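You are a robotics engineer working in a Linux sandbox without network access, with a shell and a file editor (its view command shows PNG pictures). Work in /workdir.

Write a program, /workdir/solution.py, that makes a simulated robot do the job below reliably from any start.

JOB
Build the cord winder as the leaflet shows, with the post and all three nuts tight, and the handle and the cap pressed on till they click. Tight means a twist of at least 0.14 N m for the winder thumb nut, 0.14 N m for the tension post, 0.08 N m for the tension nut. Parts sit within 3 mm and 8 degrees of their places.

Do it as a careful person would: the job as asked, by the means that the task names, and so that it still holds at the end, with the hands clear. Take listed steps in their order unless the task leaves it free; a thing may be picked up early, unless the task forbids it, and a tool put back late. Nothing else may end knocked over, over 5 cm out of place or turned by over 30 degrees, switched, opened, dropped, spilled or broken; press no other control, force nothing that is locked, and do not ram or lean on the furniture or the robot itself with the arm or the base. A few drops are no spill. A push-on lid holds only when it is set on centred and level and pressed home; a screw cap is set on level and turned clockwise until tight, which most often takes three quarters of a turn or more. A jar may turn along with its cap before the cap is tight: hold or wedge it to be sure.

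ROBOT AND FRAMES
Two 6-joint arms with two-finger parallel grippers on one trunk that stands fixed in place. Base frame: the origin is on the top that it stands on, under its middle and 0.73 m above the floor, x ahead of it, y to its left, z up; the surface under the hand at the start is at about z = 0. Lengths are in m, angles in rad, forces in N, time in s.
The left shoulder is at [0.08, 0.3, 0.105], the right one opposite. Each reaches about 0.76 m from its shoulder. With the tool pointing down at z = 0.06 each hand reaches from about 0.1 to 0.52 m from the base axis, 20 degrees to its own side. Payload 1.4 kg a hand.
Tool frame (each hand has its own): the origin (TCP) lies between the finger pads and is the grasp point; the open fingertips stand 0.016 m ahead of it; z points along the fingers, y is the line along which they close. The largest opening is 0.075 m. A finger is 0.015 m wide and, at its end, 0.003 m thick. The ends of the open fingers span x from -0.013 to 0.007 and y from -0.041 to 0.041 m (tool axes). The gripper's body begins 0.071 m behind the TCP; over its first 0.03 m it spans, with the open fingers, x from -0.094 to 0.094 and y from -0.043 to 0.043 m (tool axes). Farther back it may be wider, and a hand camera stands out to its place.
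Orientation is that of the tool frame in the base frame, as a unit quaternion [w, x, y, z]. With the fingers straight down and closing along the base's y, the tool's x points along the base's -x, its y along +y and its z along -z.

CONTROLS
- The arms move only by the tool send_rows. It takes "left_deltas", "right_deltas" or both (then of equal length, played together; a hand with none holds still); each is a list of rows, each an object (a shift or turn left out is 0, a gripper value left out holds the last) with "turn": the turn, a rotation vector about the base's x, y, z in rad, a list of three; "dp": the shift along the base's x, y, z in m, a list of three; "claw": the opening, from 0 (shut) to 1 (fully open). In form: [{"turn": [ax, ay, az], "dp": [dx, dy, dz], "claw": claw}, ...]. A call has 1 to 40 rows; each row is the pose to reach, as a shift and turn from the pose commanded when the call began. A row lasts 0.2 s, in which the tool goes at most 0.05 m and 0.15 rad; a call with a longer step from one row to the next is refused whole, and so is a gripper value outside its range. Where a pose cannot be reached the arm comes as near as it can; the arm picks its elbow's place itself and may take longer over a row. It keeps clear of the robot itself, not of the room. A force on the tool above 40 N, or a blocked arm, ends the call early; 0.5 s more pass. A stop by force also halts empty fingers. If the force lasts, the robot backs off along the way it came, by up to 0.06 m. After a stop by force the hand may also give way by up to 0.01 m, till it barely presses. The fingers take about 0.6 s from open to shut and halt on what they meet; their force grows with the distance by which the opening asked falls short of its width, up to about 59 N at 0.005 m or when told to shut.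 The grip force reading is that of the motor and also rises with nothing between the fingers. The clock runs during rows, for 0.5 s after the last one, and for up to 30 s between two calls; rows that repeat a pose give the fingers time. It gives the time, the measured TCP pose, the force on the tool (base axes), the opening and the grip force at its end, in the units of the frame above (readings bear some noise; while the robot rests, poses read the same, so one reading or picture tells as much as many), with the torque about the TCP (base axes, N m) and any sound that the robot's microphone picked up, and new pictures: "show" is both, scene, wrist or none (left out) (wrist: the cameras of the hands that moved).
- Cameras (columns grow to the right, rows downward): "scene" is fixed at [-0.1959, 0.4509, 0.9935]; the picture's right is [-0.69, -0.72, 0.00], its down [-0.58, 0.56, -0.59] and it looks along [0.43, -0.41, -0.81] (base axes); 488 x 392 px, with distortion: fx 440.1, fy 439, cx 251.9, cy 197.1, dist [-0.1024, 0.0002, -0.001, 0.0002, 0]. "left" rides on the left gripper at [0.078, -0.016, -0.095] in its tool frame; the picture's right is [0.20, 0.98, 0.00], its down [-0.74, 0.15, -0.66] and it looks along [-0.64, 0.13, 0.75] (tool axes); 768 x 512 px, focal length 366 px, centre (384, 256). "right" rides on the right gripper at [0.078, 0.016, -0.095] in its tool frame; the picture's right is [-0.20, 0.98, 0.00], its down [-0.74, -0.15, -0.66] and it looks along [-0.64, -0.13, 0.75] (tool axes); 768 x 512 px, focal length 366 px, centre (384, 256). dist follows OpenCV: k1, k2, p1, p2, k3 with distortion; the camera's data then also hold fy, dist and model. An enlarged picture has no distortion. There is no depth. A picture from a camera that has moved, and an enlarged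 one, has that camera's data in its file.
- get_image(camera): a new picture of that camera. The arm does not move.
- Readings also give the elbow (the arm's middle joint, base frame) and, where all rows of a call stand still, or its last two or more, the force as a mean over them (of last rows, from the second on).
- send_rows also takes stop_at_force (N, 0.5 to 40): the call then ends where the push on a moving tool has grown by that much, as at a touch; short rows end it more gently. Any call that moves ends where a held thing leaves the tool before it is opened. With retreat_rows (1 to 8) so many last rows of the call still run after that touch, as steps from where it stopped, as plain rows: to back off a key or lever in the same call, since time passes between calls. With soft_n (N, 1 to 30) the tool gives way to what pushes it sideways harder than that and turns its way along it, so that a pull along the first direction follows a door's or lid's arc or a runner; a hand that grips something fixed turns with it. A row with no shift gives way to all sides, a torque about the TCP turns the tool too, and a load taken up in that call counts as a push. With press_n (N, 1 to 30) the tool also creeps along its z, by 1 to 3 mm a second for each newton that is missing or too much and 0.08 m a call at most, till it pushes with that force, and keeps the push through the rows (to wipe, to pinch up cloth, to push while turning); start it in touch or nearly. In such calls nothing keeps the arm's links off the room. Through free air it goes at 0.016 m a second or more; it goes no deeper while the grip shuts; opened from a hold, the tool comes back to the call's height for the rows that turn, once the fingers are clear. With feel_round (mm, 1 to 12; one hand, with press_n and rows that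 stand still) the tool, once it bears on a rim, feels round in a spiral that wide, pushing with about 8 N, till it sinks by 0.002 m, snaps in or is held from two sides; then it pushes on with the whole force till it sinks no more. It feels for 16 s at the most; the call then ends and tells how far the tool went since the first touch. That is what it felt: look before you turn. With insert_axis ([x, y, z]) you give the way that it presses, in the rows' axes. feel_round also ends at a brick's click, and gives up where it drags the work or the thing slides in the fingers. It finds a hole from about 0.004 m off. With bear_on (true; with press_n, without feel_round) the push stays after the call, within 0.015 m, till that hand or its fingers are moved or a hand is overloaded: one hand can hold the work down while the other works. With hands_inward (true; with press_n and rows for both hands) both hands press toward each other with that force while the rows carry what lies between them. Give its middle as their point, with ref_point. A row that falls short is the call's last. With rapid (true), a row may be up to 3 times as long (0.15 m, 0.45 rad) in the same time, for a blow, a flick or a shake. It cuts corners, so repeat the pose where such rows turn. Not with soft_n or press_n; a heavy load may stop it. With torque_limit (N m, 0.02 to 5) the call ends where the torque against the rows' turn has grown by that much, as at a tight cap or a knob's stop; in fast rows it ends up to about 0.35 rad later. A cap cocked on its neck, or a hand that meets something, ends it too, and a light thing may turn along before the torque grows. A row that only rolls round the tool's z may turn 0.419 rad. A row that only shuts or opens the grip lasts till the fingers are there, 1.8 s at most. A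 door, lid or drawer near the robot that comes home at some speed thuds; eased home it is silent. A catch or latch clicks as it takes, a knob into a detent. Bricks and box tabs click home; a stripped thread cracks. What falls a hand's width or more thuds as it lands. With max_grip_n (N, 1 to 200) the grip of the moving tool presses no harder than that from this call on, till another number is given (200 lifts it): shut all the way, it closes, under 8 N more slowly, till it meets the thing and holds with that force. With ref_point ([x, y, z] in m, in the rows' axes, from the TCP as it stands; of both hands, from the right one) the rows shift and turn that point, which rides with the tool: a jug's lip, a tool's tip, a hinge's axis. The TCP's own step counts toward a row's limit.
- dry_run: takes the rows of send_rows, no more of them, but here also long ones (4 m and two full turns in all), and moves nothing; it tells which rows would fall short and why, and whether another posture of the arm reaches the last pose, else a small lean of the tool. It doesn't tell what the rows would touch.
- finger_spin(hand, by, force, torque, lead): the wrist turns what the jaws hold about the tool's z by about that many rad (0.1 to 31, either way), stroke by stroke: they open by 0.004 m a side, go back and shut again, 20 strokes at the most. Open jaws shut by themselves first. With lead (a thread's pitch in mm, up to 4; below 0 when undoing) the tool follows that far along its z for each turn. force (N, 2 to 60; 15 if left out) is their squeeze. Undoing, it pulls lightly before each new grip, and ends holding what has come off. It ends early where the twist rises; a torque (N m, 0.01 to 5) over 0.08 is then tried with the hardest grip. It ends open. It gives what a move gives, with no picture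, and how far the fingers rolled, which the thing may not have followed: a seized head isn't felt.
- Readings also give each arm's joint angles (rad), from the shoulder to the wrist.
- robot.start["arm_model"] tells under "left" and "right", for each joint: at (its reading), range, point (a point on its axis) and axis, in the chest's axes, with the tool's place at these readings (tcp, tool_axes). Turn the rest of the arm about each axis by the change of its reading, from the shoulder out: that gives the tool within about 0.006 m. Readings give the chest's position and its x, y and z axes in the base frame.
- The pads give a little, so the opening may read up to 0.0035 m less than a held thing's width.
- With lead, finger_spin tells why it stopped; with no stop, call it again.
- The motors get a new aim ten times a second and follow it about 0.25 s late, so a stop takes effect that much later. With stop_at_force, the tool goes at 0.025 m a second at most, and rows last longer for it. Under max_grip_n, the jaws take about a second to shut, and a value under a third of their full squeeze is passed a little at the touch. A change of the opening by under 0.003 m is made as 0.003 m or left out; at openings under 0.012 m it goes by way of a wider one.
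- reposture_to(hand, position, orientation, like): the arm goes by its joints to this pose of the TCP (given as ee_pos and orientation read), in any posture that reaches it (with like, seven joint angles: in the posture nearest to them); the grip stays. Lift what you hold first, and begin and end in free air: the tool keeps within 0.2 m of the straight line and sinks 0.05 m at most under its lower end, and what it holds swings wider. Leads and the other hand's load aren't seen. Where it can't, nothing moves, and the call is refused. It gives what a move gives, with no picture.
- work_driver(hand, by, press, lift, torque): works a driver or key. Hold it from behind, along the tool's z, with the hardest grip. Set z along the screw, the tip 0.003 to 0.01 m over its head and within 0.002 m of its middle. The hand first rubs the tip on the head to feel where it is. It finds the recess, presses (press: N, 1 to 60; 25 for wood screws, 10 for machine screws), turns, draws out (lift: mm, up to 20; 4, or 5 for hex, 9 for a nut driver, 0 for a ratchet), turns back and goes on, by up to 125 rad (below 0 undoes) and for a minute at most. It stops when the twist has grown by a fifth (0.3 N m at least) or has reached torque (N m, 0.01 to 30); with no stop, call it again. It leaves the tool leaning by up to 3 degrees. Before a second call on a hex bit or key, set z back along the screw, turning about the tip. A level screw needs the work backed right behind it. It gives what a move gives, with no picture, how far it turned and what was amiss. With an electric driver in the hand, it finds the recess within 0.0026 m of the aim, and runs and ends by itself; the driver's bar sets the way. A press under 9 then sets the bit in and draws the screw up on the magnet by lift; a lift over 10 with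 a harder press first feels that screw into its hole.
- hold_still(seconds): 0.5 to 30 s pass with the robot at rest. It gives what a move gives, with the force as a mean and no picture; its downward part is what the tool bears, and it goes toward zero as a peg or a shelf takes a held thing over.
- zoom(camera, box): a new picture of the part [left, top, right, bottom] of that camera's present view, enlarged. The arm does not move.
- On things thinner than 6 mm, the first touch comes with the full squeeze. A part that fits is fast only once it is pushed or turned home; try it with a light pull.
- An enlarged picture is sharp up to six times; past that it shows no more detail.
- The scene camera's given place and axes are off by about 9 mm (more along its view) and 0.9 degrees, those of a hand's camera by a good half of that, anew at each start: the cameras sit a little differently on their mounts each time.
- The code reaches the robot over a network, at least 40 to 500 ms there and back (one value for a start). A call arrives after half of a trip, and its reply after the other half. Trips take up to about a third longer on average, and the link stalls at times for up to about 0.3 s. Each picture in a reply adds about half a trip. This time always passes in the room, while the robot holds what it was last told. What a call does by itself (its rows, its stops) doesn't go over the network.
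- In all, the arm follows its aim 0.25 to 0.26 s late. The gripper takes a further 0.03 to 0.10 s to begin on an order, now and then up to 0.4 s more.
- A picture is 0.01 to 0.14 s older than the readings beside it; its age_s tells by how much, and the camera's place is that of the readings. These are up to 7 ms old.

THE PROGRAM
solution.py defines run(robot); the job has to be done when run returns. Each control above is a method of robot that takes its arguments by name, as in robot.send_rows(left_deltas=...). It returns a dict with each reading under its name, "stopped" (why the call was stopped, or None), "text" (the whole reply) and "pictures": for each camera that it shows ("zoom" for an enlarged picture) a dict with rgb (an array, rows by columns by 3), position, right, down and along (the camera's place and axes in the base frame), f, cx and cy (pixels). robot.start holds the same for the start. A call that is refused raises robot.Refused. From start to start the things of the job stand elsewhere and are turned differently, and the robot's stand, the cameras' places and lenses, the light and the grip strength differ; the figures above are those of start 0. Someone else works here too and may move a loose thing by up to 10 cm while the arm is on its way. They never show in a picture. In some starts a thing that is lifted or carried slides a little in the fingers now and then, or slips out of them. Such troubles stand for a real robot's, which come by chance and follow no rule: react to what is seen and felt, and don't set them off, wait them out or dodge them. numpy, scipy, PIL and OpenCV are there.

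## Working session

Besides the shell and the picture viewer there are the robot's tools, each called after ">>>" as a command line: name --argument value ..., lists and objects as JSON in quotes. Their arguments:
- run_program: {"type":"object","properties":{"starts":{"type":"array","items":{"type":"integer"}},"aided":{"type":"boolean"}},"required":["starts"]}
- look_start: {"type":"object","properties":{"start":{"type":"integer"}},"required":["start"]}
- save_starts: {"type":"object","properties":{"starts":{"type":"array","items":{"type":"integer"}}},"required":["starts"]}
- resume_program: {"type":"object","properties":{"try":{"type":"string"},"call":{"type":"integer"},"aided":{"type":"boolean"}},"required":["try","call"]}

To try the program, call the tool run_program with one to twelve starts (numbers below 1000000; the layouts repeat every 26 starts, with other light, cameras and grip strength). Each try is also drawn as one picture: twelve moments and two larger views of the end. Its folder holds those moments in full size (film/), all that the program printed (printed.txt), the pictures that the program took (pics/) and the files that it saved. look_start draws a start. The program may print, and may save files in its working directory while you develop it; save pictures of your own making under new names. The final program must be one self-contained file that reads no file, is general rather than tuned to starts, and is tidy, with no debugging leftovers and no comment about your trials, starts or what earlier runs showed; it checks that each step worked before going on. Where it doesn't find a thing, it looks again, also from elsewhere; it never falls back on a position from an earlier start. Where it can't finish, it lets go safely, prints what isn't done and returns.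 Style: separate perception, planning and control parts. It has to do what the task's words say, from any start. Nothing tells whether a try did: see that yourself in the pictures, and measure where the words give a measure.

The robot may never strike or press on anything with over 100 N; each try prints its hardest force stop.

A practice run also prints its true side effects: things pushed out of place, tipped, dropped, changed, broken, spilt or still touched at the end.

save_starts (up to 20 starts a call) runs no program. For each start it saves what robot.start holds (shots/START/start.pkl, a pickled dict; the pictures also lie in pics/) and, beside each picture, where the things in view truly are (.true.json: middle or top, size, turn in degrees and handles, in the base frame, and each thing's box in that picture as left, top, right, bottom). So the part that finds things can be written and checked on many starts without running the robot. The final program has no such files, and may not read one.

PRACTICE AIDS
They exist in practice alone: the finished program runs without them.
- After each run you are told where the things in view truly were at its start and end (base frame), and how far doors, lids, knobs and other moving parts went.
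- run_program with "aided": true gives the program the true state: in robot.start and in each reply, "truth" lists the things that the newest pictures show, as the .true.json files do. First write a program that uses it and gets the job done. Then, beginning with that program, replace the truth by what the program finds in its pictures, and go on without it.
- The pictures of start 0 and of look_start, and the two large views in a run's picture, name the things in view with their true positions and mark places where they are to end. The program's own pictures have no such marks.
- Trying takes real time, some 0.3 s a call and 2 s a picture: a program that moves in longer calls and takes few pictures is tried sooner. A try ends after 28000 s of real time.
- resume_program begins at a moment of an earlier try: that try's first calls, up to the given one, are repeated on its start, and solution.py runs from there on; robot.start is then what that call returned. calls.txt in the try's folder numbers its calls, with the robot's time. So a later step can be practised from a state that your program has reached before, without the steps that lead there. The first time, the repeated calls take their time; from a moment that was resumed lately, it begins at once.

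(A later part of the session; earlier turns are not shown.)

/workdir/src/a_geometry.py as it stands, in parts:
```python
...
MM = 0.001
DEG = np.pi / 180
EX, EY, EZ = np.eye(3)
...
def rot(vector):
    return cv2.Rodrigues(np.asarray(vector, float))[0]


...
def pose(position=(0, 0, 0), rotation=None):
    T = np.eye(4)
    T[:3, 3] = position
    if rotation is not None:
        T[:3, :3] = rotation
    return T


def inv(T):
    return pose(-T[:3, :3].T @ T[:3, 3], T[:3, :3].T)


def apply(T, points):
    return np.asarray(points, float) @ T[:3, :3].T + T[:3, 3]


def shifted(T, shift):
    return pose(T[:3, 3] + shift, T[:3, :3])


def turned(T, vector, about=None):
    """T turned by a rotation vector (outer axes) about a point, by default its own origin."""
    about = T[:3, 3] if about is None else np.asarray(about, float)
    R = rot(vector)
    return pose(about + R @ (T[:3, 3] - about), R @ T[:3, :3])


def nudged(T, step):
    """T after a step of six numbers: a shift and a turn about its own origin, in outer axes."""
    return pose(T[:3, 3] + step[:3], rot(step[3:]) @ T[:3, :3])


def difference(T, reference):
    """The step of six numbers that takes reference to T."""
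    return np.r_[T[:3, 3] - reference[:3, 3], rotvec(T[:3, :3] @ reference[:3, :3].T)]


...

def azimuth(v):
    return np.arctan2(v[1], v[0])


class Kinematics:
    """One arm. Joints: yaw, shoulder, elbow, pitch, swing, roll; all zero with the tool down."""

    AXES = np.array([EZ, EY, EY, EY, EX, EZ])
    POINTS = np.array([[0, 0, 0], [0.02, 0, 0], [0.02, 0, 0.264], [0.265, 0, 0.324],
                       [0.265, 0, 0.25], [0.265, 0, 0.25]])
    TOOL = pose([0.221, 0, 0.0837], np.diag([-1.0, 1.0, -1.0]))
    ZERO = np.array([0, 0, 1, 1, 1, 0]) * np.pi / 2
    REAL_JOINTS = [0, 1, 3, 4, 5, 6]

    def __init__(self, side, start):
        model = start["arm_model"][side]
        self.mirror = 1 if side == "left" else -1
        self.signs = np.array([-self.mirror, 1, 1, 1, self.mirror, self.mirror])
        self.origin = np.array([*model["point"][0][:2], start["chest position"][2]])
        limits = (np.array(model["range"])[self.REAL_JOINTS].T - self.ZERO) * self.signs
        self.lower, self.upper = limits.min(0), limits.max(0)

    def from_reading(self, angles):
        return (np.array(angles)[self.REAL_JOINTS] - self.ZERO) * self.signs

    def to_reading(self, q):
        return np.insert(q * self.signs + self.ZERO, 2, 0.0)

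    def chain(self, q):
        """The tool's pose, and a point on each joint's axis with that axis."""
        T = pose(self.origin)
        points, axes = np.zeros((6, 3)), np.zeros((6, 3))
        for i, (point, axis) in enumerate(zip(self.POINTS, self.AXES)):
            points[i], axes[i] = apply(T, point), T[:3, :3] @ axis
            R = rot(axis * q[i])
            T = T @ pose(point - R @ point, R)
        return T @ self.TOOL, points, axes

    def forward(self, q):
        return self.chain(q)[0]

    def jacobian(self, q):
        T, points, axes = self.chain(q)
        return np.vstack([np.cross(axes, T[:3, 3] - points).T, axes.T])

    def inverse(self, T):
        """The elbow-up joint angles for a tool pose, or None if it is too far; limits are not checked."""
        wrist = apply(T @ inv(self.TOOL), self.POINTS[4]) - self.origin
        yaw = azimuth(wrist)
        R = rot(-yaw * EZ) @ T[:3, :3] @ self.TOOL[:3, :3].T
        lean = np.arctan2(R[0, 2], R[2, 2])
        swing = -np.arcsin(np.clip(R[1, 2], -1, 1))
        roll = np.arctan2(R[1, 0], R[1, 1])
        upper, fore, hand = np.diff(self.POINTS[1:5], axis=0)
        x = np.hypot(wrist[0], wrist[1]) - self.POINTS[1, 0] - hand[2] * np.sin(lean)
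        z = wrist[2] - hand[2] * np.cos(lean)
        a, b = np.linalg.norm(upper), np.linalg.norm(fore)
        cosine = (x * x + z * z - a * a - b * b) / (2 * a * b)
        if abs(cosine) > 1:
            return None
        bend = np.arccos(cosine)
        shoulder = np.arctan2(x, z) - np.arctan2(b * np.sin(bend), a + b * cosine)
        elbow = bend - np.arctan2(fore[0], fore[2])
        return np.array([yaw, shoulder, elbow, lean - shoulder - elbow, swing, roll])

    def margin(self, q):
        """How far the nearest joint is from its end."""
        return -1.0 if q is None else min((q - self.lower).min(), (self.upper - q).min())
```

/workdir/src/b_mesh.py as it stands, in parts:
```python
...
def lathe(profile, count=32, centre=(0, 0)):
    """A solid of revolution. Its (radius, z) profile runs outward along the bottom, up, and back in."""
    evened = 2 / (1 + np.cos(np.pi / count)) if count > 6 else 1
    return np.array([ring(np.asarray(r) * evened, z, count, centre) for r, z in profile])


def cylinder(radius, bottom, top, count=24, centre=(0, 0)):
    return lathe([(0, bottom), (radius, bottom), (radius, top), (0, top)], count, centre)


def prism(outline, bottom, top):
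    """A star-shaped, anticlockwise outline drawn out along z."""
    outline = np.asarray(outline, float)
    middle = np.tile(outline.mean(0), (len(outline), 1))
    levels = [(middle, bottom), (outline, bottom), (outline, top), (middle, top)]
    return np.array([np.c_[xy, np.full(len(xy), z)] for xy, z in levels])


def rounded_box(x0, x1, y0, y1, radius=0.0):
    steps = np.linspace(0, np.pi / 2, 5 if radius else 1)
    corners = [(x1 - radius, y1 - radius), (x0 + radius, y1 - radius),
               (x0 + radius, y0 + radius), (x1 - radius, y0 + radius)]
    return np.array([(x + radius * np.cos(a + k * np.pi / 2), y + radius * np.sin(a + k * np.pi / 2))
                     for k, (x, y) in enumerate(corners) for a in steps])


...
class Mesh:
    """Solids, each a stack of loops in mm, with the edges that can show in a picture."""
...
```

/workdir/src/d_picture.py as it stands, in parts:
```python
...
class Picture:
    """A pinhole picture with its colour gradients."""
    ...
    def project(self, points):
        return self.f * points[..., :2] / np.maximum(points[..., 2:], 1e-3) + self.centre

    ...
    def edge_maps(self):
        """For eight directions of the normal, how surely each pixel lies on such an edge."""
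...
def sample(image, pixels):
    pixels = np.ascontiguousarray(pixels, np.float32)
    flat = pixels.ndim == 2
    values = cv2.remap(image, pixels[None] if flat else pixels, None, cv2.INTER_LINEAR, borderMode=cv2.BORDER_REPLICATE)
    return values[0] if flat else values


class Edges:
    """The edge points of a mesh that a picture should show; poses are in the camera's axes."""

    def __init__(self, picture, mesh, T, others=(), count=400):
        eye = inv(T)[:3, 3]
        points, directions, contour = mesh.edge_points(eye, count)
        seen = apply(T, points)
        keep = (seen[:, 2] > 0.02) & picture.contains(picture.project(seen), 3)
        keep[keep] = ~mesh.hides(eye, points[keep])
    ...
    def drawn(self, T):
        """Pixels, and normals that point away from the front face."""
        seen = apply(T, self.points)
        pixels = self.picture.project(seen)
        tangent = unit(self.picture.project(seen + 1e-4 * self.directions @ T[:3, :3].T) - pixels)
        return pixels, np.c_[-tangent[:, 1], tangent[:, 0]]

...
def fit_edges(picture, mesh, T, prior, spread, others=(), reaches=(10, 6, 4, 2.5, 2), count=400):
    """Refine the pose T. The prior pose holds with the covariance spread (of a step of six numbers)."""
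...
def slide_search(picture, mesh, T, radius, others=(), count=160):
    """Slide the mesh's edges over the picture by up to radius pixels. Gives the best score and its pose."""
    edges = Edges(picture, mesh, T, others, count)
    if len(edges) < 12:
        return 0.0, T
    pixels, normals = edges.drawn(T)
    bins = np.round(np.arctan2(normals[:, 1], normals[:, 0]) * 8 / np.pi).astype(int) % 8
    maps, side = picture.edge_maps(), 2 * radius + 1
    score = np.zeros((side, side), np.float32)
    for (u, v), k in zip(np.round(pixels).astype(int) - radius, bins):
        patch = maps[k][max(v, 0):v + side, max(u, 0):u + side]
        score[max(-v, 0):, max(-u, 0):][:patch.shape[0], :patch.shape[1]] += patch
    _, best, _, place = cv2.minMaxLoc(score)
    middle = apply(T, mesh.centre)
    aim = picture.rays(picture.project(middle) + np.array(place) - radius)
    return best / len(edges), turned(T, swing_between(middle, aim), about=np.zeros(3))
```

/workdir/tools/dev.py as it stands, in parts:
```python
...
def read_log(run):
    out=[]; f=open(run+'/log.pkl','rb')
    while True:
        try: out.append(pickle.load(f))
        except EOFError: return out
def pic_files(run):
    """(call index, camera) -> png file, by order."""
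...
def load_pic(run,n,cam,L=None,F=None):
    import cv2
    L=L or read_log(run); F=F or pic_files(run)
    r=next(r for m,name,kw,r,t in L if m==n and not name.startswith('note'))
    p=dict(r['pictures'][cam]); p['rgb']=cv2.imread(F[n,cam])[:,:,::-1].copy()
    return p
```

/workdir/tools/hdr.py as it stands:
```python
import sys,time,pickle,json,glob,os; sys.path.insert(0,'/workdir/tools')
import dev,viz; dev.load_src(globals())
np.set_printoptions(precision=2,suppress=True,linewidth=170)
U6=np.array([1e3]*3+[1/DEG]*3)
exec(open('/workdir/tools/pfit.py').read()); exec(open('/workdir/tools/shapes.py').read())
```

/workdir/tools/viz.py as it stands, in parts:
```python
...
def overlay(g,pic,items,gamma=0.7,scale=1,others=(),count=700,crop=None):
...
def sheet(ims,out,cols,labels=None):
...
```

View /workdir/v/a.png

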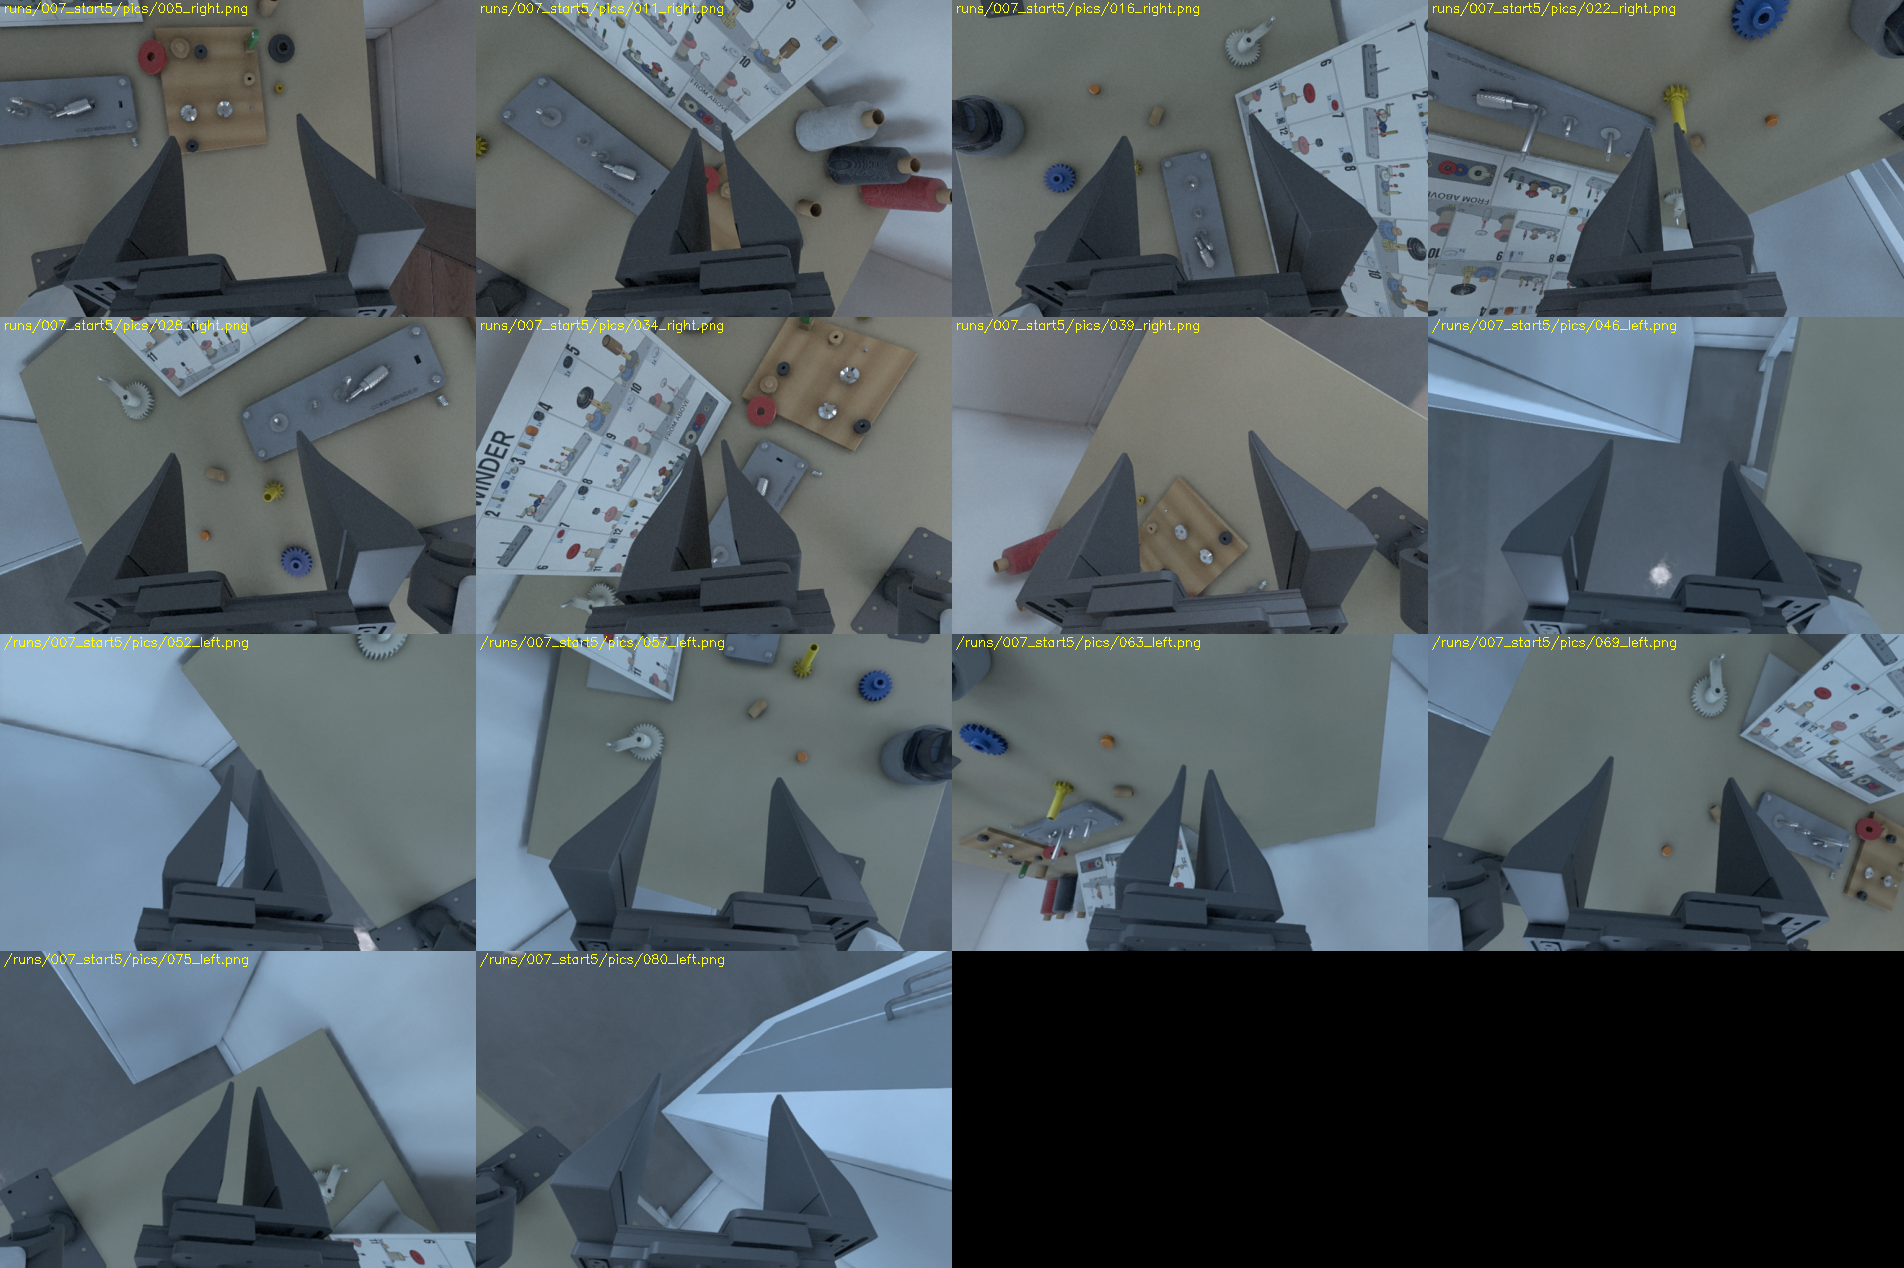

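```bash
cd /workdir
cat > src/c_models.py <<'E'


# ======================================================================================
# Models of the hand, the fixtures and the parts (lengths in mm, measured from pictures)
# ======================================================================================

TOOTH = [(-3.5, 2.4), (0.0, 1.9), (2.4, 0.68)]
FULL_OPENING = 75 * MM
FINGER_TIP = np.array([[3.7, 0, 16], [-8.9, 0, 16]]) * MM
PAD_MIDDLE = np.array([-2.5, 0, 10]) * MM


def mirrored(solids, side):
    return [(loops * [1, -1, 1])[:, ::-1] for loops in solids] if side == "left" else solids


def finger_solids(gap):
    """The right hand's fingers in its tool frame, each from its sections as (z, outer y)."""
    solids = []
    for sign, sections in ((1, [(-61.4, 24.7), (-53.5, 24.8), (-11.1, 7.5), (16, 3.0)]),
                           (-1, [(-61.4, 23.4), (-47.4, 23.1), (-10.4, 7.8), (16, 3.1)])):
        loops = []
        for z, outer in sections:
            inner, back = np.interp(z, [-61.4, 16], [4.2, 0]), np.interp(z, [-61.4, 16], [-80.8, -8.9])
            loops.append([(3.7, inner, z), (3.7, outer, z), (back, outer, z), (back, inner, z)])
        loops = np.array(loops) + [0, gap / MM / 2, 0]
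        caps = np.repeat(loops[[0, -1]].mean(1, keepdims=True), 4, 1)
        loops = np.concatenate([caps[:1], loops, caps[1:]])
        solids.append(loops if sign > 0 else (loops * [1, -1, 1])[:, ::-1])
    return solids


def finger_mesh(gap, side):
    return Mesh(*mirrored(finger_solids(gap), side))


def palm_mesh(gap, side):
    half = gap / MM / 2
    return Mesh(*mirrored([prism(rounded_box(-90, 5, -half - 26, -half + 37), -75, -59),
                           prism(rounded_box(-90, -6, -48, 48), -100, -64)], side))


PLATE_TOP, WASHER_TOP = 14, 16
CRANK_X, IDLER_X, REEL_X, POST_X, SLOT_X = -101, -40.5, 0, 62.4, 106.5
PLATE_OUTLINE = rounded_box(-158.4, 127, -47.9, 47.9, 10)


def spindle(x, washer, shoulder, tip):
    return [cylinder(washer, PLATE_TOP - 1, WASHER_TOP, 24, (x, 0)),
            lathe([(0, 15), (5, 15), (5, shoulder), (3, shoulder + 0.5), (3, tip), (0, tip)], 16, (x, 0))]


PLATE = Mesh(prism(PLATE_OUTLINE, 0, PLATE_TOP),
             cylinder(3.3, 13, 14.02, 16, (POST_X, 0)),
             prism(rounded_box(SLOT_X - 2.95, SLOT_X + 2.95, -6.45, 6.45), 13, 14.02),
             *[cylinder(4.8, 13, 18.4, 12, (x, y)) for x in (-147, 115.6) for y in (-36.1, 36.1)],
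             *spindle(CRANK_X, 15, 55, 64), *spindle(IDLER_X, 10, 35, 42.4), *spindle(REEL_X, 9, 87, 96.4))
E
python3 - <<'E'
import re
s=open('/workdir/src/a_geometry.py').read()
s=s.replace('''    def to_reading(self, q):
        return np.insert(q * self.signs + self.ZERO, 2, 0.0)

''','''    def from_reply(self, reply):
        """The joint angles that agree best with the rounded angles and tool pose in a reply."""
        q = self.from_reading(reply[self.side + "_joint angles"])
        w, x, y, z = reply[self.side + "_orientation"]
        read = pose(reply[self.side + "_ee_pos"], Rotation.from_quat([x, y, z, w]).as_matrix())
        weights = np.repeat([0.5e-3 / (0.08 * MM), 0.7], 3)
        J = self.jacobian(q) * weights[:, None]
        return q + np.linalg.solve(J.T @ J + np.eye(6), J.T @ (difference(read, self.forward(q)) * weights))

''').replace('''        self.mirror = 1 if side == "left" else -1
''','''        self.side, self.mirror = side, 1 if side == "left" else -1
''')
open('/workdir/src/a_geometry.py','w').write(s)
E
cat > tools/t1.py <<'E'
exec(open('/workdir/tools/hdr.py').read())
for s in (0,3,4,7,8):
    run=f'runs/007_start{s}'; L=dev.read_log(run)
    for side in('left','right'):
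        k=Kinematics(side,L[0][3]); R=[];Ms=[];D=[]
        for n,name,kw,r,t in L:
            if side in r.get('pictures',{}):
                q=k.from_reply(r); q0=k.from_reading(r[side+'_joint angles']); D.append(q-q0)
                R.append(k.forward(q0)[:3,3]-r[side+'_ee_pos']); C=Picture({**r['pictures'][side],'rgb':np.zeros((2,2,3))}).read_pose; Ms.append(inv(k.forward(q))@C)
        print(s,side,np.mean(R,0)*1e3,np.std(R,0)*1e3,np.std(D,0)*1e3,np.std([difference(M,Ms[0])*U6 for M in Ms],0),difference(Ms[1],np.eye(4))*U6)
E
python3 tools/t1.py
```

```text
0 left [-0.03  0.09  0.08] [0.17 0.18 0.29] [0.34 0.46 0.5  0.46 0.45 0.28] [0.11 0.12 0.07 0.04 0.04 0.04] [ 77.72 -16.68 -95.   -34.45 -28.    74.59]
0 right [-0.07  0.03  0.  ] [0.12 0.1  0.31] [0.28 0.35 0.53 0.32 0.42 0.36] [0.12 0.09 0.1  0.04 0.06 0.05] [ 77.58  15.72 -95.27 -29.56 -36.19  96.75]
3 left [-0.04  0.02 -0.18] [0.18 0.22 0.12] [0.39 0.35 0.44 0.43 0.16 0.27] [0.17 0.06 0.14 0.05 0.05 0.05] [ 77.84 -16.83 -95.25 -34.41 -27.86  74.63]
3 right [-0.03  0.04 -0.13] [0.21 0.11 0.15] [0.16 0.4  0.35 0.36 0.22 0.27] [0.09 0.15 0.11 0.07 0.08 0.04] [ 77.4   15.57 -95.38 -29.64 -36.21  96.78]
4 left [ 0.09 -0.04 -0.08] [0.27 0.15 0.25] [0.66 0.38 0.41 0.48 0.54 0.27] [0.12 0.14 0.14 0.07 0.07 0.03] [ 77.72 -16.82 -94.95 -34.37 -27.85  74.74]
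4 right [ 0.03 -0.11 -0.11] [0.22 0.14 0.2 ] [0.22 0.42 0.5  0.47 0.44 0.32] [0.17 0.16 0.12 0.09 0.05 0.04] [ 77.55  15.95 -95.18 -29.52 -36.18  96.86]
7 left [ 0.02  0.01 -0.16] [0.14 0.15 0.13] [0.32 0.33 0.23 0.37 0.38 0.2 ] [0.16 0.13 0.19 0.07 0.06 0.04] [ 77.89 -16.74 -95.12 -34.25 -28.    74.68]
7 right [ 0.07 -0.03 -0.15] [0.15 0.23 0.27] [0.38 0.26 0.52 0.44 0.27 0.34] [0.13 0.18 0.19 0.04 0.05 0.04] [ 77.63  16.14 -95.41 -29.42 -36.23  96.84]
8 left [ 0.03 -0.02 -0.16] [0.21 0.22 0.19] [0.58 0.55 0.25 0.41 0.21 0.28] [0.11 0.18 0.16 0.03 0.03 0.03] [ 77.9  -16.83 -95.45 -34.34 -27.95  74.67]
8 right [ 0.05 -0.03 -0.18] [0.32 0.24 0.18] [0.52 0.49 0.37 0.6  0.43 0.2 ] [0.13 0.11 0.14 0.04 0.02 0.02] [ 77.46  15.85 -95.09 -29.43 -36.34  96.84]
```

```bash
cd /workdir && python3 - <<'E'
s=open('/workdir/src/a_geometry.py').read()
s=s[:s.index('class Kinematics:')]
s=s.replace('''def shifted(T, shift):''','''def apply_each(poses, points):
    """The points as placed by each of several poses."""
    return points @ poses[..., :3, :3].swapaxes(-1, -2) + poses[..., None, :3, 3]


def twist(axis, point=(0, 0, 0)):
    K = np.zeros((4, 4))
    K[:3, :3] = np.cross(np.eye(3), axis)
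    K[:3, 3] = np.cross(point, axis)
    return K


def hinged(K, angles):
    """The poses that turn by the angles about the axis of a twist."""
    angles = np.asarray(angles, float)[..., None, None]
    return np.eye(4) + np.sin(angles) * K + (1 - np.cos(angles)) * (K @ K)


def shifted(T, shift):''').replace('''def shifted(T, shift):
    return pose(T[:3, 3] + shift, T[:3, :3])
''','''def shifted(T, shift):
    T = np.array(T)
    T[..., :3, 3] += shift
    return T
''').replace('''def azimuth(v):
    return np.arctan2(v[1], v[0])
''','''def azimuth(v):
    return np.arctan2(v[..., 1], v[..., 0])


def upright(x, y, z=0.0, yaw=0.0):
    return pose([x, y, z], rot(yaw * EZ))


def spread_of(shift, turn):
    """The covariance of a step of six numbers, from the standard deviations of its shift and turn."""
    return np.diag(np.r_[np.broadcast_to(shift, 3), np.broadcast_to(turn, 3)] ** 2.0)


def in_axes(R, spread):
    """A covariance of steps, given in a frame with rotation R, in the outer axes."""
    both = np.kron(np.eye(2), R)
    return both @ spread @ both.T


def carry(offset):
    """The matrix that gives the step of a point at an offset from the step of the origin."""
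    matrix = np.eye(6)
    matrix[:3, 3:] = np.cross(offset, np.eye(3))
    return matrix
''')
s+='''class Kinematics:
    """One arm as the robot reads it. Joints: yaw, shoulder, elbow, pitch, swing, roll; all zero with the tool down."""

    AXES = np.array([EZ, EY, EY, EY, EX, EZ])
    POINTS = np.array([[0, 0, 0], [0.02, 0, 0], [0.02, 0, 0.264], [0.265, 0, 0.324],
                       [0.265, 0, 0.25], [0.265, 0, 0.25]])
    TWISTS = np.array([twist(axis, point) for axis, point in zip(AXES, POINTS)])
    TOOL = pose([0.221, 0, 0.0837], np.diag([-1.0, 1.0, -1.0]))
    ZERO = np.array([0, 0, 1, 1, 1, 0]) * np.pi / 2
    REAL_JOINTS = [0, 1, 3, 4, 5, 6]

    def __init__(self, side, start):
        model = start["arm_model"][side]
        self.side, self.mirror = side, 1 if side == "left" else -1
        self.signs = np.array([-self.mirror, 1, 1, 1, self.mirror, self.mirror])
        self.origin = np.array([*model["point"][0][:2], start["chest position"][2]])
        limits = (np.array(model["range"])[self.REAL_JOINTS].T - self.ZERO) * self.signs
        self.lower, self.upper = limits.min(0), limits.max(0)

    def from_reply(self, reply):
        """The joint angles that agree best with the rounded angles and tool pose in a reply."""
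        q = (np.array(reply[self.side + "_joint angles"])[self.REAL_JOINTS] - self.ZERO) * self.signs
        w, x, y, z = reply[self.side + "_orientation"]
        read = pose(reply[self.side + "_ee_pos"], Rotation.from_quat([x, y, z, w]).as_matrix())
        weights = np.repeat([6.0, 0.7], 3)
        J = self.jacobian(q) * weights[:, None]
        return q + np.linalg.solve(J.T @ J + np.eye(6), J.T @ (difference(read, self.forward(q)) * weights))

    def links(self, q):
        """How each link has moved from where it is at zero angles."""
        moves = hinged(self.TWISTS, q)
        moves[..., 0, :3, 3] += self.origin
        for i in range(1, 6):
            moves[..., i, :, :] = moves[..., i - 1, :, :] @ moves[..., i, :, :]
        return moves

    def forward(self, q):
        return self.links(q)[..., 5, :, :] @ self.TOOL

    def jacobian(self, q, point=None):
        """The step of a point that rides with the tool, by default the TCP, for a step of each joint."""
        links = self.links(q)
        point = (links[5] @ self.TOOL)[:3, 3] if point is None else point
        axes = np.einsum("nij,nj->ni", links[:, :3, :3], self.AXES)
        pivots = np.einsum("nij,nj->ni", links[:, :3, :3], self.POINTS) + links[:, :3, 3]
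        return np.vstack([np.cross(axes, point - pivots).T, axes.T])

    def inverse(self, T):
        """The elbow-up joint angles for tool poses, not a number where too far; limits are not checked."""
        moved = T @ inv(self.TOOL)
        wrist = moved[..., :3, :3] @ self.POINTS[4] + moved[..., :3, 3] - self.origin
        yaw = azimuth(wrist)
        R = hinged(self.TWISTS[0], -yaw) @ moved
        lean = np.arctan2(R[..., 0, 2], R[..., 2, 2])
        swing = -np.arcsin(np.clip(R[..., 1, 2], -1, 1))
        roll = np.arctan2(R[..., 1, 0], R[..., 1, 1])
        upper, fore, hand = np.diff(self.POINTS[1:5], axis=0)
        x = np.hypot(wrist[..., 0], wrist[..., 1]) - self.POINTS[1, 0] - hand[2] * np.sin(lean)
        z = wrist[..., 2] - hand[2] * np.cos(lean)
        a, b = np.linalg.norm(upper), np.linalg.norm(fore)
        cosine = (x * x + z * z - a * a - b * b) / (2 * a * b)
        bend = np.arccos(np.where(np.abs(cosine) < 0.97, cosine, np.nan))
        shoulder = np.arctan2(x, z) - np.arctan2(b * np.sin(bend), a + b * cosine)
        elbow = bend - np.arctan2(fore[0], fore[2])
        return np.stack([yaw, shoulder, elbow, lean - shoulder - elbow, swing, roll], -1)

    def margin(self, q):
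        """How far the nearest joint is from its end."""
        return np.nan_to_num(np.minimum(q - self.lower, self.upper - q).min(-1), nan=-1.0)
'''
open('/workdir/src/a_geometry.py','w').write(s)
E
cat > src/e_calibration.py <<'E'


# ======================================================================================
# Perception: where the hands truly are
# ======================================================================================

class TrueArm:
    """The true hand and camera of one arm for given readings.

    Its errors: six joint offsets, six amounts of play, four of sag, a step of the base and a step of the hand."""

    PLAY = np.array([3.3, 1.2, 1.2, 1.2, 1.2, 1.2]) * 1e-3
    SPREAD = np.r_[[1.8 * DEG] * 6, [1.2e-3] * 6, [0.5 * DEG] * 4,
                   [3 * MM] * 3, [0.7 * DEG] * 3, [2.5 * MM] * 3, [0.8 * DEG] * 3]

    def __init__(self, side, start):
        self.side, self.kinematics = side, Kinematics(side, start)
        read_hand = self.kinematics.forward(self.kinematics.from_reply(start))
        self.mount = inv(read_hand) @ Picture(start["pictures"][side]).read_pose
        self.set_errors(np.zeros(len(self.SPREAD)))

    def set_errors(self, errors):
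        self.errors = errors
        self.offsets, self.play, self.sag = errors[:6], self.PLAY + errors[6:12], errors[12:16]
        self.base = shifted(turned(np.eye(4), errors[19:22], self.kinematics.origin), errors[16:19])
        self.tool = nudged(np.eye(4), errors[22:])

    @staticmethod
    def loads(q):
        """Rough shares of the arm's weight on the shoulder, elbow, pitch and swing joints."""
        fore = q[..., 1] + q[..., 2]
        return np.stack([np.sin(q[..., 1]) + np.cos(fore) - 1, np.cos(fore) - 1,
                         np.sin(fore + q[..., 3]), np.sin(q[..., 4])], -1)

    def bend(self, q, lag=0.0):
        """True less read joint angles; lag tells, from -1 to 1, at which end of its play each joint is."""
        bend = np.zeros(q.shape) + self.offsets + self.play * lag
        bend[..., 1:5] += self.sag * self.loads(q)
        return bend

    def links(self, q, lag=0.0):
        return self.base @ self.kinematics.links(q + self.bend(q, lag))

    def hand(self, q, lag=0.0):
        return self.links(q, lag)[..., 5, :, :] @ self.kinematics.TOOL @ self.tool

    def camera(self, q, lag=0.0):
        return self.hand(q, lag) @ self.mount

    def solve(self, T):
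        """The readings at which the hand truly has the poses T."""
        q = self.kinematics.inverse(inv(self.base) @ T @ inv(self.tool))
        return q - self.bend(q - self.offsets)

    def sensitivity(self, q, lag, point):
        """The step of a point that rides with the hand for a change of each error; the first six are the joints'."""
        joints = self.kinematics.jacobian(q + self.bend(q, lag), apply(inv(self.base), point))
        joints = np.kron(np.eye(2), self.base[:3, :3]) @ joints
        hand = self.hand(q, lag)
        return np.hstack([joints, joints * lag, joints[:, 1:5] * self.loads(q), carry(point - self.kinematics.origin),
                          carry(point - hand[:3, 3]) @ np.kron(np.eye(2), hand[:3, :3])])


class Calibration:
    """Both arms' errors and the plate's place, from sightings of the plate and of things that lie level."""

    JOINT_NOISE, STEP_NOISE = 1.2e-3, spread_of(0.25 * MM, 1e-3)

    def __init__(self, start):
        self.arms = {side: TrueArm(side, start) for side in ("right", "left")}
        count = len(TrueArm.SPREAD)
        self.slots = {side: slice(3 + i * count, 3 + (i + 1) * count) for i, side in enumerate(self.arms)}
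        self.firmness = np.diag(np.r_[1.0, 1.0, 1.0, TrueArm.SPREAD, TrueArm.SPREAD] ** -2.0)
        self.state, self.covariance = np.zeros(3 + 2 * count), np.linalg.inv(self.firmness)
        self.plate, self.sightings = None, []

    def add(self, view, fit, level=None):
        """Take in a sighting: of the plate, or of a thing whose frame lies level at that height."""
        if self.plate is None:
            first = view.camera @ fit.pose
            self.state[:3] = *first[:2, 3], azimuth(first[:3, 0])
        self.sightings.append((view.side, view.q, view.lag, fit, level))
        for _ in range(2):
            self.improve()

    def improve(self):
        normal, pull = self.firmness.copy(), -self.firmness @ np.r_[0, 0, 0, self.state[3:]]
        for side, q, lag, fit, level in self.sightings:
            camera = self.arms[side].camera(q, lag)
            seen = camera @ fit.pose
            place = upright(*self.state[:2], 0, self.state[2]) if level is None else upright(*seen[:2, 3], level, azimuth(seen[:3, 0]))
            J, noise = self.linearised(side, q, lag, seen[:3, 3])
            information = in_axes(camera[:3, :3], fit.information)
            weight = np.linalg.solve(np.eye(6) + information @ noise, information)
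            if level is not None:
                free = weight[:, [0, 1, 5]]
                weight = weight - free @ np.linalg.solve(free[[0, 1, 5]] + np.eye(3), free.T)
                J[:, :3] = 0
            miss = difference(seen, place)
            if len(self.sightings) > 1:
                leeway = np.linalg.solve(np.eye(6) + weight @ J @ self.covariance @ J.T, weight)
                weight = weight / (1 + miss @ leeway @ miss / 30)
            normal += J.T @ weight @ J
            pull -= J.T @ weight @ miss
        self.covariance = np.linalg.inv(normal)
        self.state = self.state + self.covariance @ pull
        self.plate = upright(*self.state[:2], 0, self.state[2])
        for side, arm in self.arms.items():
            arm.set_errors(self.state[self.slots[side]])

    def linearised(self, side, q, lag, point):
        """How a point seen by a hand moves against the plate with the state, and what no state explains."""
        J = np.zeros((6, len(self.state)))
        J[:, self.slots[side]] = sensitivity = self.arms[side].sensitivity(q, lag, point)
        if self.plate is not None or self.sightings:
            J[:, :3] = -carry(point - [*self.state[:2], 0])[:, [0, 1, 5]]
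        return J, sensitivity[:, :6] @ sensitivity[:, :6].T * self.JOINT_NOISE ** 2 + self.STEP_NOISE

    def doubt(self, view, point):
        """The covariance, in the camera's axes, of the pose in which a thing at the point will be seen."""
        J, noise = self.linearised(view.side, view.q, view.lag, point)
        return in_axes(view.camera[:3, :3].T, J @ self.covariance @ J.T + noise)


class View:
    """A wide picture from a hand, with the readings at which it was taken."""

    def __init__(self, true_arm, q, lag, gap, picture):
        self.arm, self.side, self.q, self.lag, self.gap, self.picture = true_arm, true_arm.side, q, lag, gap, picture
        self.fingers, self.palm = finger_mesh(gap, self.side), palm_mesh(gap, self.side)

    @property
    def camera(self):
        return self.arm.camera(self.q, self.lag)

    @property
    def hand_parts(self):
        """The meshes of the hand with their poses in the camera's axes."""
        return [(mesh, inv(self.arm.mount)) for mesh in (self.fingers, self.palm)]

    def pixels(self, points):
        return self.picture.project(apply(inv(self.camera), points))

    def on_level(self, pixels, z):
        camera = self.camera
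        rays = self.picture.rays(pixels) @ camera[:3, :3].T
        return camera[:3, 3] + rays * (z - camera[2, 3]) / np.minimum(rays[..., 2:], -1e-3)


def fit_mount(views):
    """Where a camera sits on its hand, from the fingers' edges in several of its views."""
    prior, spread = inv(views[0].arm.mount), spread_of(4 * MM, 0.6 * DEG)
    hinge = carry(prior[:3, 3])
    spread = hinge @ spread @ hinge.T

    def refit(view, T, reaches):
        return fit_edges(view.picture, view.fingers, T, prior, spread, [(view.palm, T)], reaches)

    guesses = []
    for view in views:
        slid = slide_search(view.picture, view.fingers, prior, 24, [(view.palm, prior)])[1]
        guesses += [refit(view, T, (20, 14, 9, 6, 4, 2.5)).pose for T in (prior, slid)]
    best = max(guesses, key=lambda T: sum(refit(view, T, (2,)).support for view in views))
    fits = [refit(view, best, (5, 3, 2, 2)) for view in views]
    information = sum(fit.information for fit in fits) + np.linalg.inv(spread)
    pull = sum((fit.information + np.linalg.inv(spread) / len(fits)) @ difference(fit.pose, best) for fit in fits)
    return inv(nudged(best, np.linalg.solve(information, pull))), np.mean([fit.support for fit in fits])
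E
cat > tools/surv.py <<'E'
def load_views(s,run='007'):
    run=f'/workdir/runs/{run}_start{s}'; L=dev.read_log(run); F=dev.pic_files(run)
    start=dict(L[0][3]); start['pictures']={c:dev.load_pic(run,0,c,L,F) for c in('left','right')}
    cal=Calibration(start); V=[]; truth={}
    qp={sd:a.kinematics.from_reply(start) for sd,a in cal.arms.items()}; lag={sd:np.zeros(6) for sd in qp}
    for n,name,kw,r,t in L:
        if 'left_ee_pos' in r:
            for sd,a in cal.arms.items():
                q=a.kinematics.from_reply(r); lag[sd]=np.clip(lag[sd]-(q-qp[sd])/TrueArm.PLAY,-1,1); qp[sd]=q
                if sd in r.get('pictures',{}):
                    v=View(a,q,lag[sd],r[sd+'_finger_gap'],Picture(dev.load_pic(run,n,sd,L,F))); v.n=n; v.tiles=lambda n=n:[dev.load_pic(run,n+i,'zoom',L,F) for i in(1,2,3,4)]; V.append(v)
        tr=r.get('truth')
        if tr:
            for th in (tr if isinstance(tr,list) else sum(tr.values(),[])): truth[th['name'],tuple(th['centre'])]=th
    return cal,V,list(truth.values())
E
cat > tools/t2.py <<'E'
exec(open('/workdir/tools/hdr.py').read()); exec(open('tools/surv.py').read())
out={}; ims=[]
for s in range(12):
    cal,V,truth=load_views(s)
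    for side,a in cal.arms.items():
        vs=[v for v in V if v.side==side]; t=time.time()
        A,sa=fit_mount(vs[:3]); t=time.time()-t; B,sb=fit_mount(vs[3:6])
        print(s,side,difference(A,a.mount)*U6,'%.2f %.2f'%(sa,sb),difference(inv(A),inv(B))*U6,'%.1fs'%t); out[s,side]=A
        if s in(1,2,5,8): ims.append(viz.overlay(globals(),vs[1].picture,[(vs[1].fingers,inv(A))],others=[(vs[1].palm,inv(A))])[150:])
pickle.dump(out,open('v/mounts.pkl','wb')); viz.sheet(ims,'v/a.png',2)
E
python3 tools/t2.py
```

```text
0 right [ 2.72 -2.57  0.26 -0.08  0.15 -0.48] 0.76 0.70 [-0.    0.01  0.03 -0.07  0.03 -0.02] 0.4s
0 left [ 1.62 -3.12 -4.61  0.12  0.72  0.31] 0.77 0.74 [-0.02  0.03  0.17 -0.11 -0.05 -0.01] 0.4s
1 right [-6.88  4.27  8.99 -0.3   0.58  0.05] 0.77 0.71 [-0.01 -0.04 -0.07  0.03  0.02 -0.04] 0.3s
1 left [-5.29  1.84 -3.25  0.18  0.43  0.69] 0.59 0.60 [ 0.01 -0.04 -0.12  0.01 -0.06  0.02] 0.3s
2 right [ 3.64 -3.72 -2.14 -0.2   0.39 -0.38] 0.71 0.62 [ 0.03 -0.01  0.02 -0.02 -0.03  0.01] 0.3s
2 left [-7.86 -1.16 12.21  0.15  0.15  0.02] 0.59 0.24 [  3.08   1.87 -12.09  -0.06   0.21   0.04] 0.3s
3 right [ 2.06 -6.25 -0.53 -0.28  0.13 -0.42] 0.72 0.64 [ 0.03 -0.09  0.02  0.1  -0.07  0.01] 0.3s
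3 left [-4.56 -1.08  1.11  0.59  0.55  0.81] 0.67 0.69 [ 0.02  0.08 -0.1   0.11  0.   -0.04] 0.3s
4 right [-3.32  4.97  3.24  0.07  0.26 -0.31] 0.23 0.23 [ 0.48  0.03 -1.26  0.03 -0.18  0.07] 0.3s
4 left [ 2.32 -2.14 -1.86  0.02  0.35  0.29] 0.72 0.67 [ 0.03 -0.    0.12 -0.16 -0.05  0.04] 0.3s
5 right [-1.12  1.25 -5.18 -0.21  0.01 -0.38] 0.70 0.66 [ 0.02  0.05 -0.06  0.04  0.04  0.05] 0.3s
5 left [-0.1   0.97 -2.05  0.15  1.14  0.3 ] 0.25 0.22 [ 0.04 -0.62  2.12 -0.35  0.14 -0.16] 0.3s
6 right [ 0.28  1.16  1.08 -0.07  0.24 -0.71] 0.77 0.69 [ 0.03 -0.07  0.03 -0.03 -0.08  0.04] 0.3s
6 left [-8.22  9.71  1.01  0.58  0.6   0.57] 0.36 0.27 [-3.96 -0.06 -8.5  -1.23  2.28 -0.56] 0.3s
7 right [-5.53 -2.36 10.15 -0.61  1.05 -0.2 ] 0.68 0.60 [ 0.07  0.22 -0.38 -0.33 -0.24  0.  ] 0.3s
7 left [-0.57  1.4   3.78  0.59  0.15  0.06] 0.68 0.67 [-0.02 -0.07 -0.09  0.09  0.03 -0.02] 0.3s
8 right [-2.07  1.65  2.52 -1.02  0.1  -0.25] 0.60 0.63 [-0.03  0.01  0.02 -0.04  0.06 -0.06] 0.3s
8 left [-2.5  -0.63 -0.49  0.55  0.41  0.15] 0.73 0.68 [ 0.01  0.    0.18 -0.16 -0.06  0.02] 0.3s
9 right [ 2.54  0.62 -3.73 -0.86  0.54 -0.34] 0.63 0.59 [-0.    0.03  0.01 -0.07  0.07 -0.01] 0.3s
9 left [-1.57  5.24 -0.    0.71  0.65  0.21] 0.47 0.64 [ 0.27 -1.07  7.63 -0.33  1.24 -0.89] 0.3s
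10 right [ 1.6   0.83  4.68 -0.44  1.15 -0.81] 0.75 0.70 [ 0.05 -0.02 -0.12  0.18 -0.11  0.06] 0.3s
10 left [ 2.7   1.21 -5.16  0.27  0.26  0.74] 0.65 0.66 [-0.13 -0.05  0.42 -0.23  0.09 -0.14] 0.3s
11 right [-0.03  0.13 -4.02 -0.29  0.05 -0.61] 0.77 0.69 [ 0.02 -0.04  0.04 -0.05 -0.06  0.03] 0.3s
11 left [-1.    1.82  7.24 -0.05  0.94  0.11] 0.63 0.65 [-0.03 -0.01 -0.05 -0.01  0.02 -0.03] 0.3s
```

```bash
cd /workdir && python3 - <<'E'
s=open('/workdir/src/e_calibration.py').read()
s=s.replace('''    prior, spread = inv(views[0].arm.mount), spread_of(4 * MM, 0.6 * DEG)
''','''    prior, spread = inv(views[0].arm.read_mount), spread_of([4 * MM, 4 * MM, 6 * MM], 0.5 * DEG)
''').replace('''    guesses = []
    for view in views:
        slid = slide_search(view.picture, view.fingers, prior, 24, [(view.palm, prior)])[1]
        guesses += [refit(view, T, (20, 14, 9, 6, 4, 2.5)).pose for T in (prior, slid)]
''','''    shifts = lattice(*(np.arange(-span, span + 0.1, pitch) * MM for span, pitch in ((11, 1), (11, 1), (16, 2))))
    guesses = []
    for view in views:
        edges = Edges(view.picture, view.fingers, prior, [(view.palm, prior)], 120)
        pixels = view.picture.project(apply(prior, edges.points) + shifts[:, None])
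        maps = [cv2.blur(cv2.dilate(m, np.ones((3, 3))), (5, 5)) for m in view.picture.edge_maps()]
        score = sum(sample(maps[k], pixels[:, i]) for i, k in enumerate(direction_bins(edges.drawn(prior)[1])))
        guesses += [refit(view, shifted(prior, shifts[i]), (8, 6, 4, 2.5)).pose for i in np.argsort(-score)[[0, 4]]]
''').replace('''        self.mount = inv(read_hand) @ Picture(start["pictures"][side]).read_pose
''','''        self.mount = self.read_mount = inv(read_hand) @ Picture(start["pictures"][side]).read_pose
''')
open('/workdir/src/e_calibration.py','w').write(s)
s=open('/workdir/src/a_geometry.py').read()
s=s.replace('''def upright(x''','''def lattice(*axes):
    return np.stack(np.meshgrid(*axes, indexing="ij"), -1).reshape(-1, len(axes))


def upright(x''')
open('/workdir/src/a_geometry.py','w').write(s)
s=open('/workdir/src/d_picture.py').read()
s=s.replace('''    bins = np.round(np.arctan2(normals[:, 1], normals[:, 0]) * 8 / np.pi).astype(int) % 8
''','').replace("astype(int) - radius, bins)","astype(int) - radius, direction_bins(normals))").replace('''class Edges:''','''def direction_bins(normals):
    return np.round(azimuth(normals) * 8 / np.pi).astype(int) % 8


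class Edges:''')
open('/workdir/src/d_picture.py','w').write(s)
E
cat >> tools/t2.py <<'E'
for side in('right','left'):
    D=np.array([difference(cal.arms[side].read_mount@inv(out[s,side]),np.eye(4))*U6 for s in range(12)]); print(side,'finger frame in read tool frame',D.mean(0),D.std(0))
E
python3 tools/t2.py
```

```text
0 right [ 2.73 -2.49  0.28 -0.07  0.13 -0.44] 0.76 0.70 [ 0.    0.    0.03 -0.06  0.03 -0.02] 0.5s
0 left [ 1.65 -3.16 -4.54  0.12  0.68  0.29] 0.77 0.74 [-0.03  0.05  0.15 -0.15 -0.05 -0.01] 0.4s
1 right [-6.71  4.22  9.45 -0.27  0.38  0.01] 0.77 0.70 [ 0.02 -0.03 -0.3   0.19 -0.03 -0.01] 0.4s
1 left [-5.26  1.75 -3.17  0.17  0.39  0.64] 0.58 0.59 [ 0.   -0.02 -0.18  0.02 -0.01  0.01] 0.4s
2 right [ 3.67 -3.68 -2.11 -0.2   0.37 -0.37] 0.71 0.62 [ 0.03 -0.01  0.01 -0.01 -0.03  0.01] 0.4s
2 left [-7.87 -0.22 13.28  0.23  0.06  0.4 ] 0.68 0.69 [-0.   -0.07 -0.12  0.14  0.05 -0.01] 0.4s
3 right [ 2.09 -6.22 -0.46 -0.28  0.1  -0.41] 0.72 0.64 [ 0.03 -0.08 -0.    0.1  -0.08  0.  ] 0.4s
3 left [-4.54 -1.17  1.21  0.57  0.5   0.77] 0.66 0.69 [ 0.03  0.09 -0.12  0.11  0.   -0.04] 0.4s
4 right [-10.91  -0.83  14.65   0.11   0.1   -0.05] 0.60 0.72 [-0.46 -0.61  1.53  0.21  0.53 -0.38] 0.4s
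4 left [ 2.34 -2.18 -1.82  0.01  0.32  0.27] 0.72 0.67 [ 0.03 -0.01  0.11 -0.15 -0.05  0.04] 0.4s
5 right [-1.11  1.29 -5.17 -0.2   0.   -0.36] 0.69 0.67 [ 0.02  0.04 -0.02 -0.01  0.05  0.03] 0.4s
5 left [  8.84  -4.12 -11.11   0.41  -0.12   0.21] 0.72 0.71 [-0.02  0.08  0.17 -0.16 -0.08 -0.  ] 0.4s
6 right [ 0.29  1.21  1.11 -0.06  0.22 -0.68] 0.76 0.69 [ 0.03 -0.07  0.04 -0.03 -0.08  0.04] 0.4s
6 left [-10.99   8.75   7.84  -0.11   0.23  -0.22] 0.67 0.69 [-0.02 -0.11  0.03  0.13  0.07 -0.04] 0.4s
7 right [-5.44 -3.02 11.2  -0.63  0.84 -0.51] 0.73 0.68 [ 0.06  0.05 -0.33 -0.04 -0.16 -0.  ] 0.4s
7 left [-0.54  1.43  3.83  0.6   0.13  0.07] 0.67 0.67 [-0.03 -0.06 -0.11  0.1   0.07 -0.03] 0.4s
8 right [-2.05  1.75  2.51 -0.98  0.09 -0.23] 0.59 0.63 [-0.04  0.02  0.02 -0.05  0.06 -0.06] 0.4s
8 left [-2.46 -0.67 -0.39  0.53  0.36  0.14] 0.73 0.68 [ 0.   -0.    0.13 -0.13 -0.03  0.02] 0.4s
9 right [ 2.57  0.78 -3.7  -0.81  0.51 -0.29] 0.64 0.59 [ 0.    0.02  0.03 -0.06  0.09 -0.  ] 0.4s
9 left [-5.07  5.62  7.17  0.63  0.3  -0.49] 0.73 0.69 [ 0.05  0.01  0.34 -0.18 -0.09  0.06] 0.4s
10 right [ 1.67  0.91  4.82 -0.44  1.06 -0.77] 0.74 0.66 [ 0.03 -0.02 -0.11  0.08 -0.11 -0.  ] 0.4s
10 left [ 2.71  1.13 -5.13  0.26  0.24  0.7 ] 0.66 0.66 [-0.12 -0.05  0.43 -0.26  0.06 -0.13] 0.4s
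11 right [-0.03  0.18 -4.01 -0.28  0.05 -0.59] 0.77 0.69 [ 0.02 -0.04  0.04 -0.05 -0.07  0.03] 0.4s
11 left [-0.93  1.82  7.36 -0.04  0.86  0.11] 0.63 0.65 [-0.03 -0.01 -0.06 -0.01  0.02 -0.02] 0.4s
right finger frame in read tool frame [ 0.56 -0.27 -2.86  0.27 -0.37  0.44] [4.3  2.89 6.31 0.34 0.3  0.21]
left finger frame in read tool frame [ 1.59  0.04 -2.11 -0.41 -0.38 -0.13] [4.74 3.87 6.13 0.25 0.25 0.36]
```

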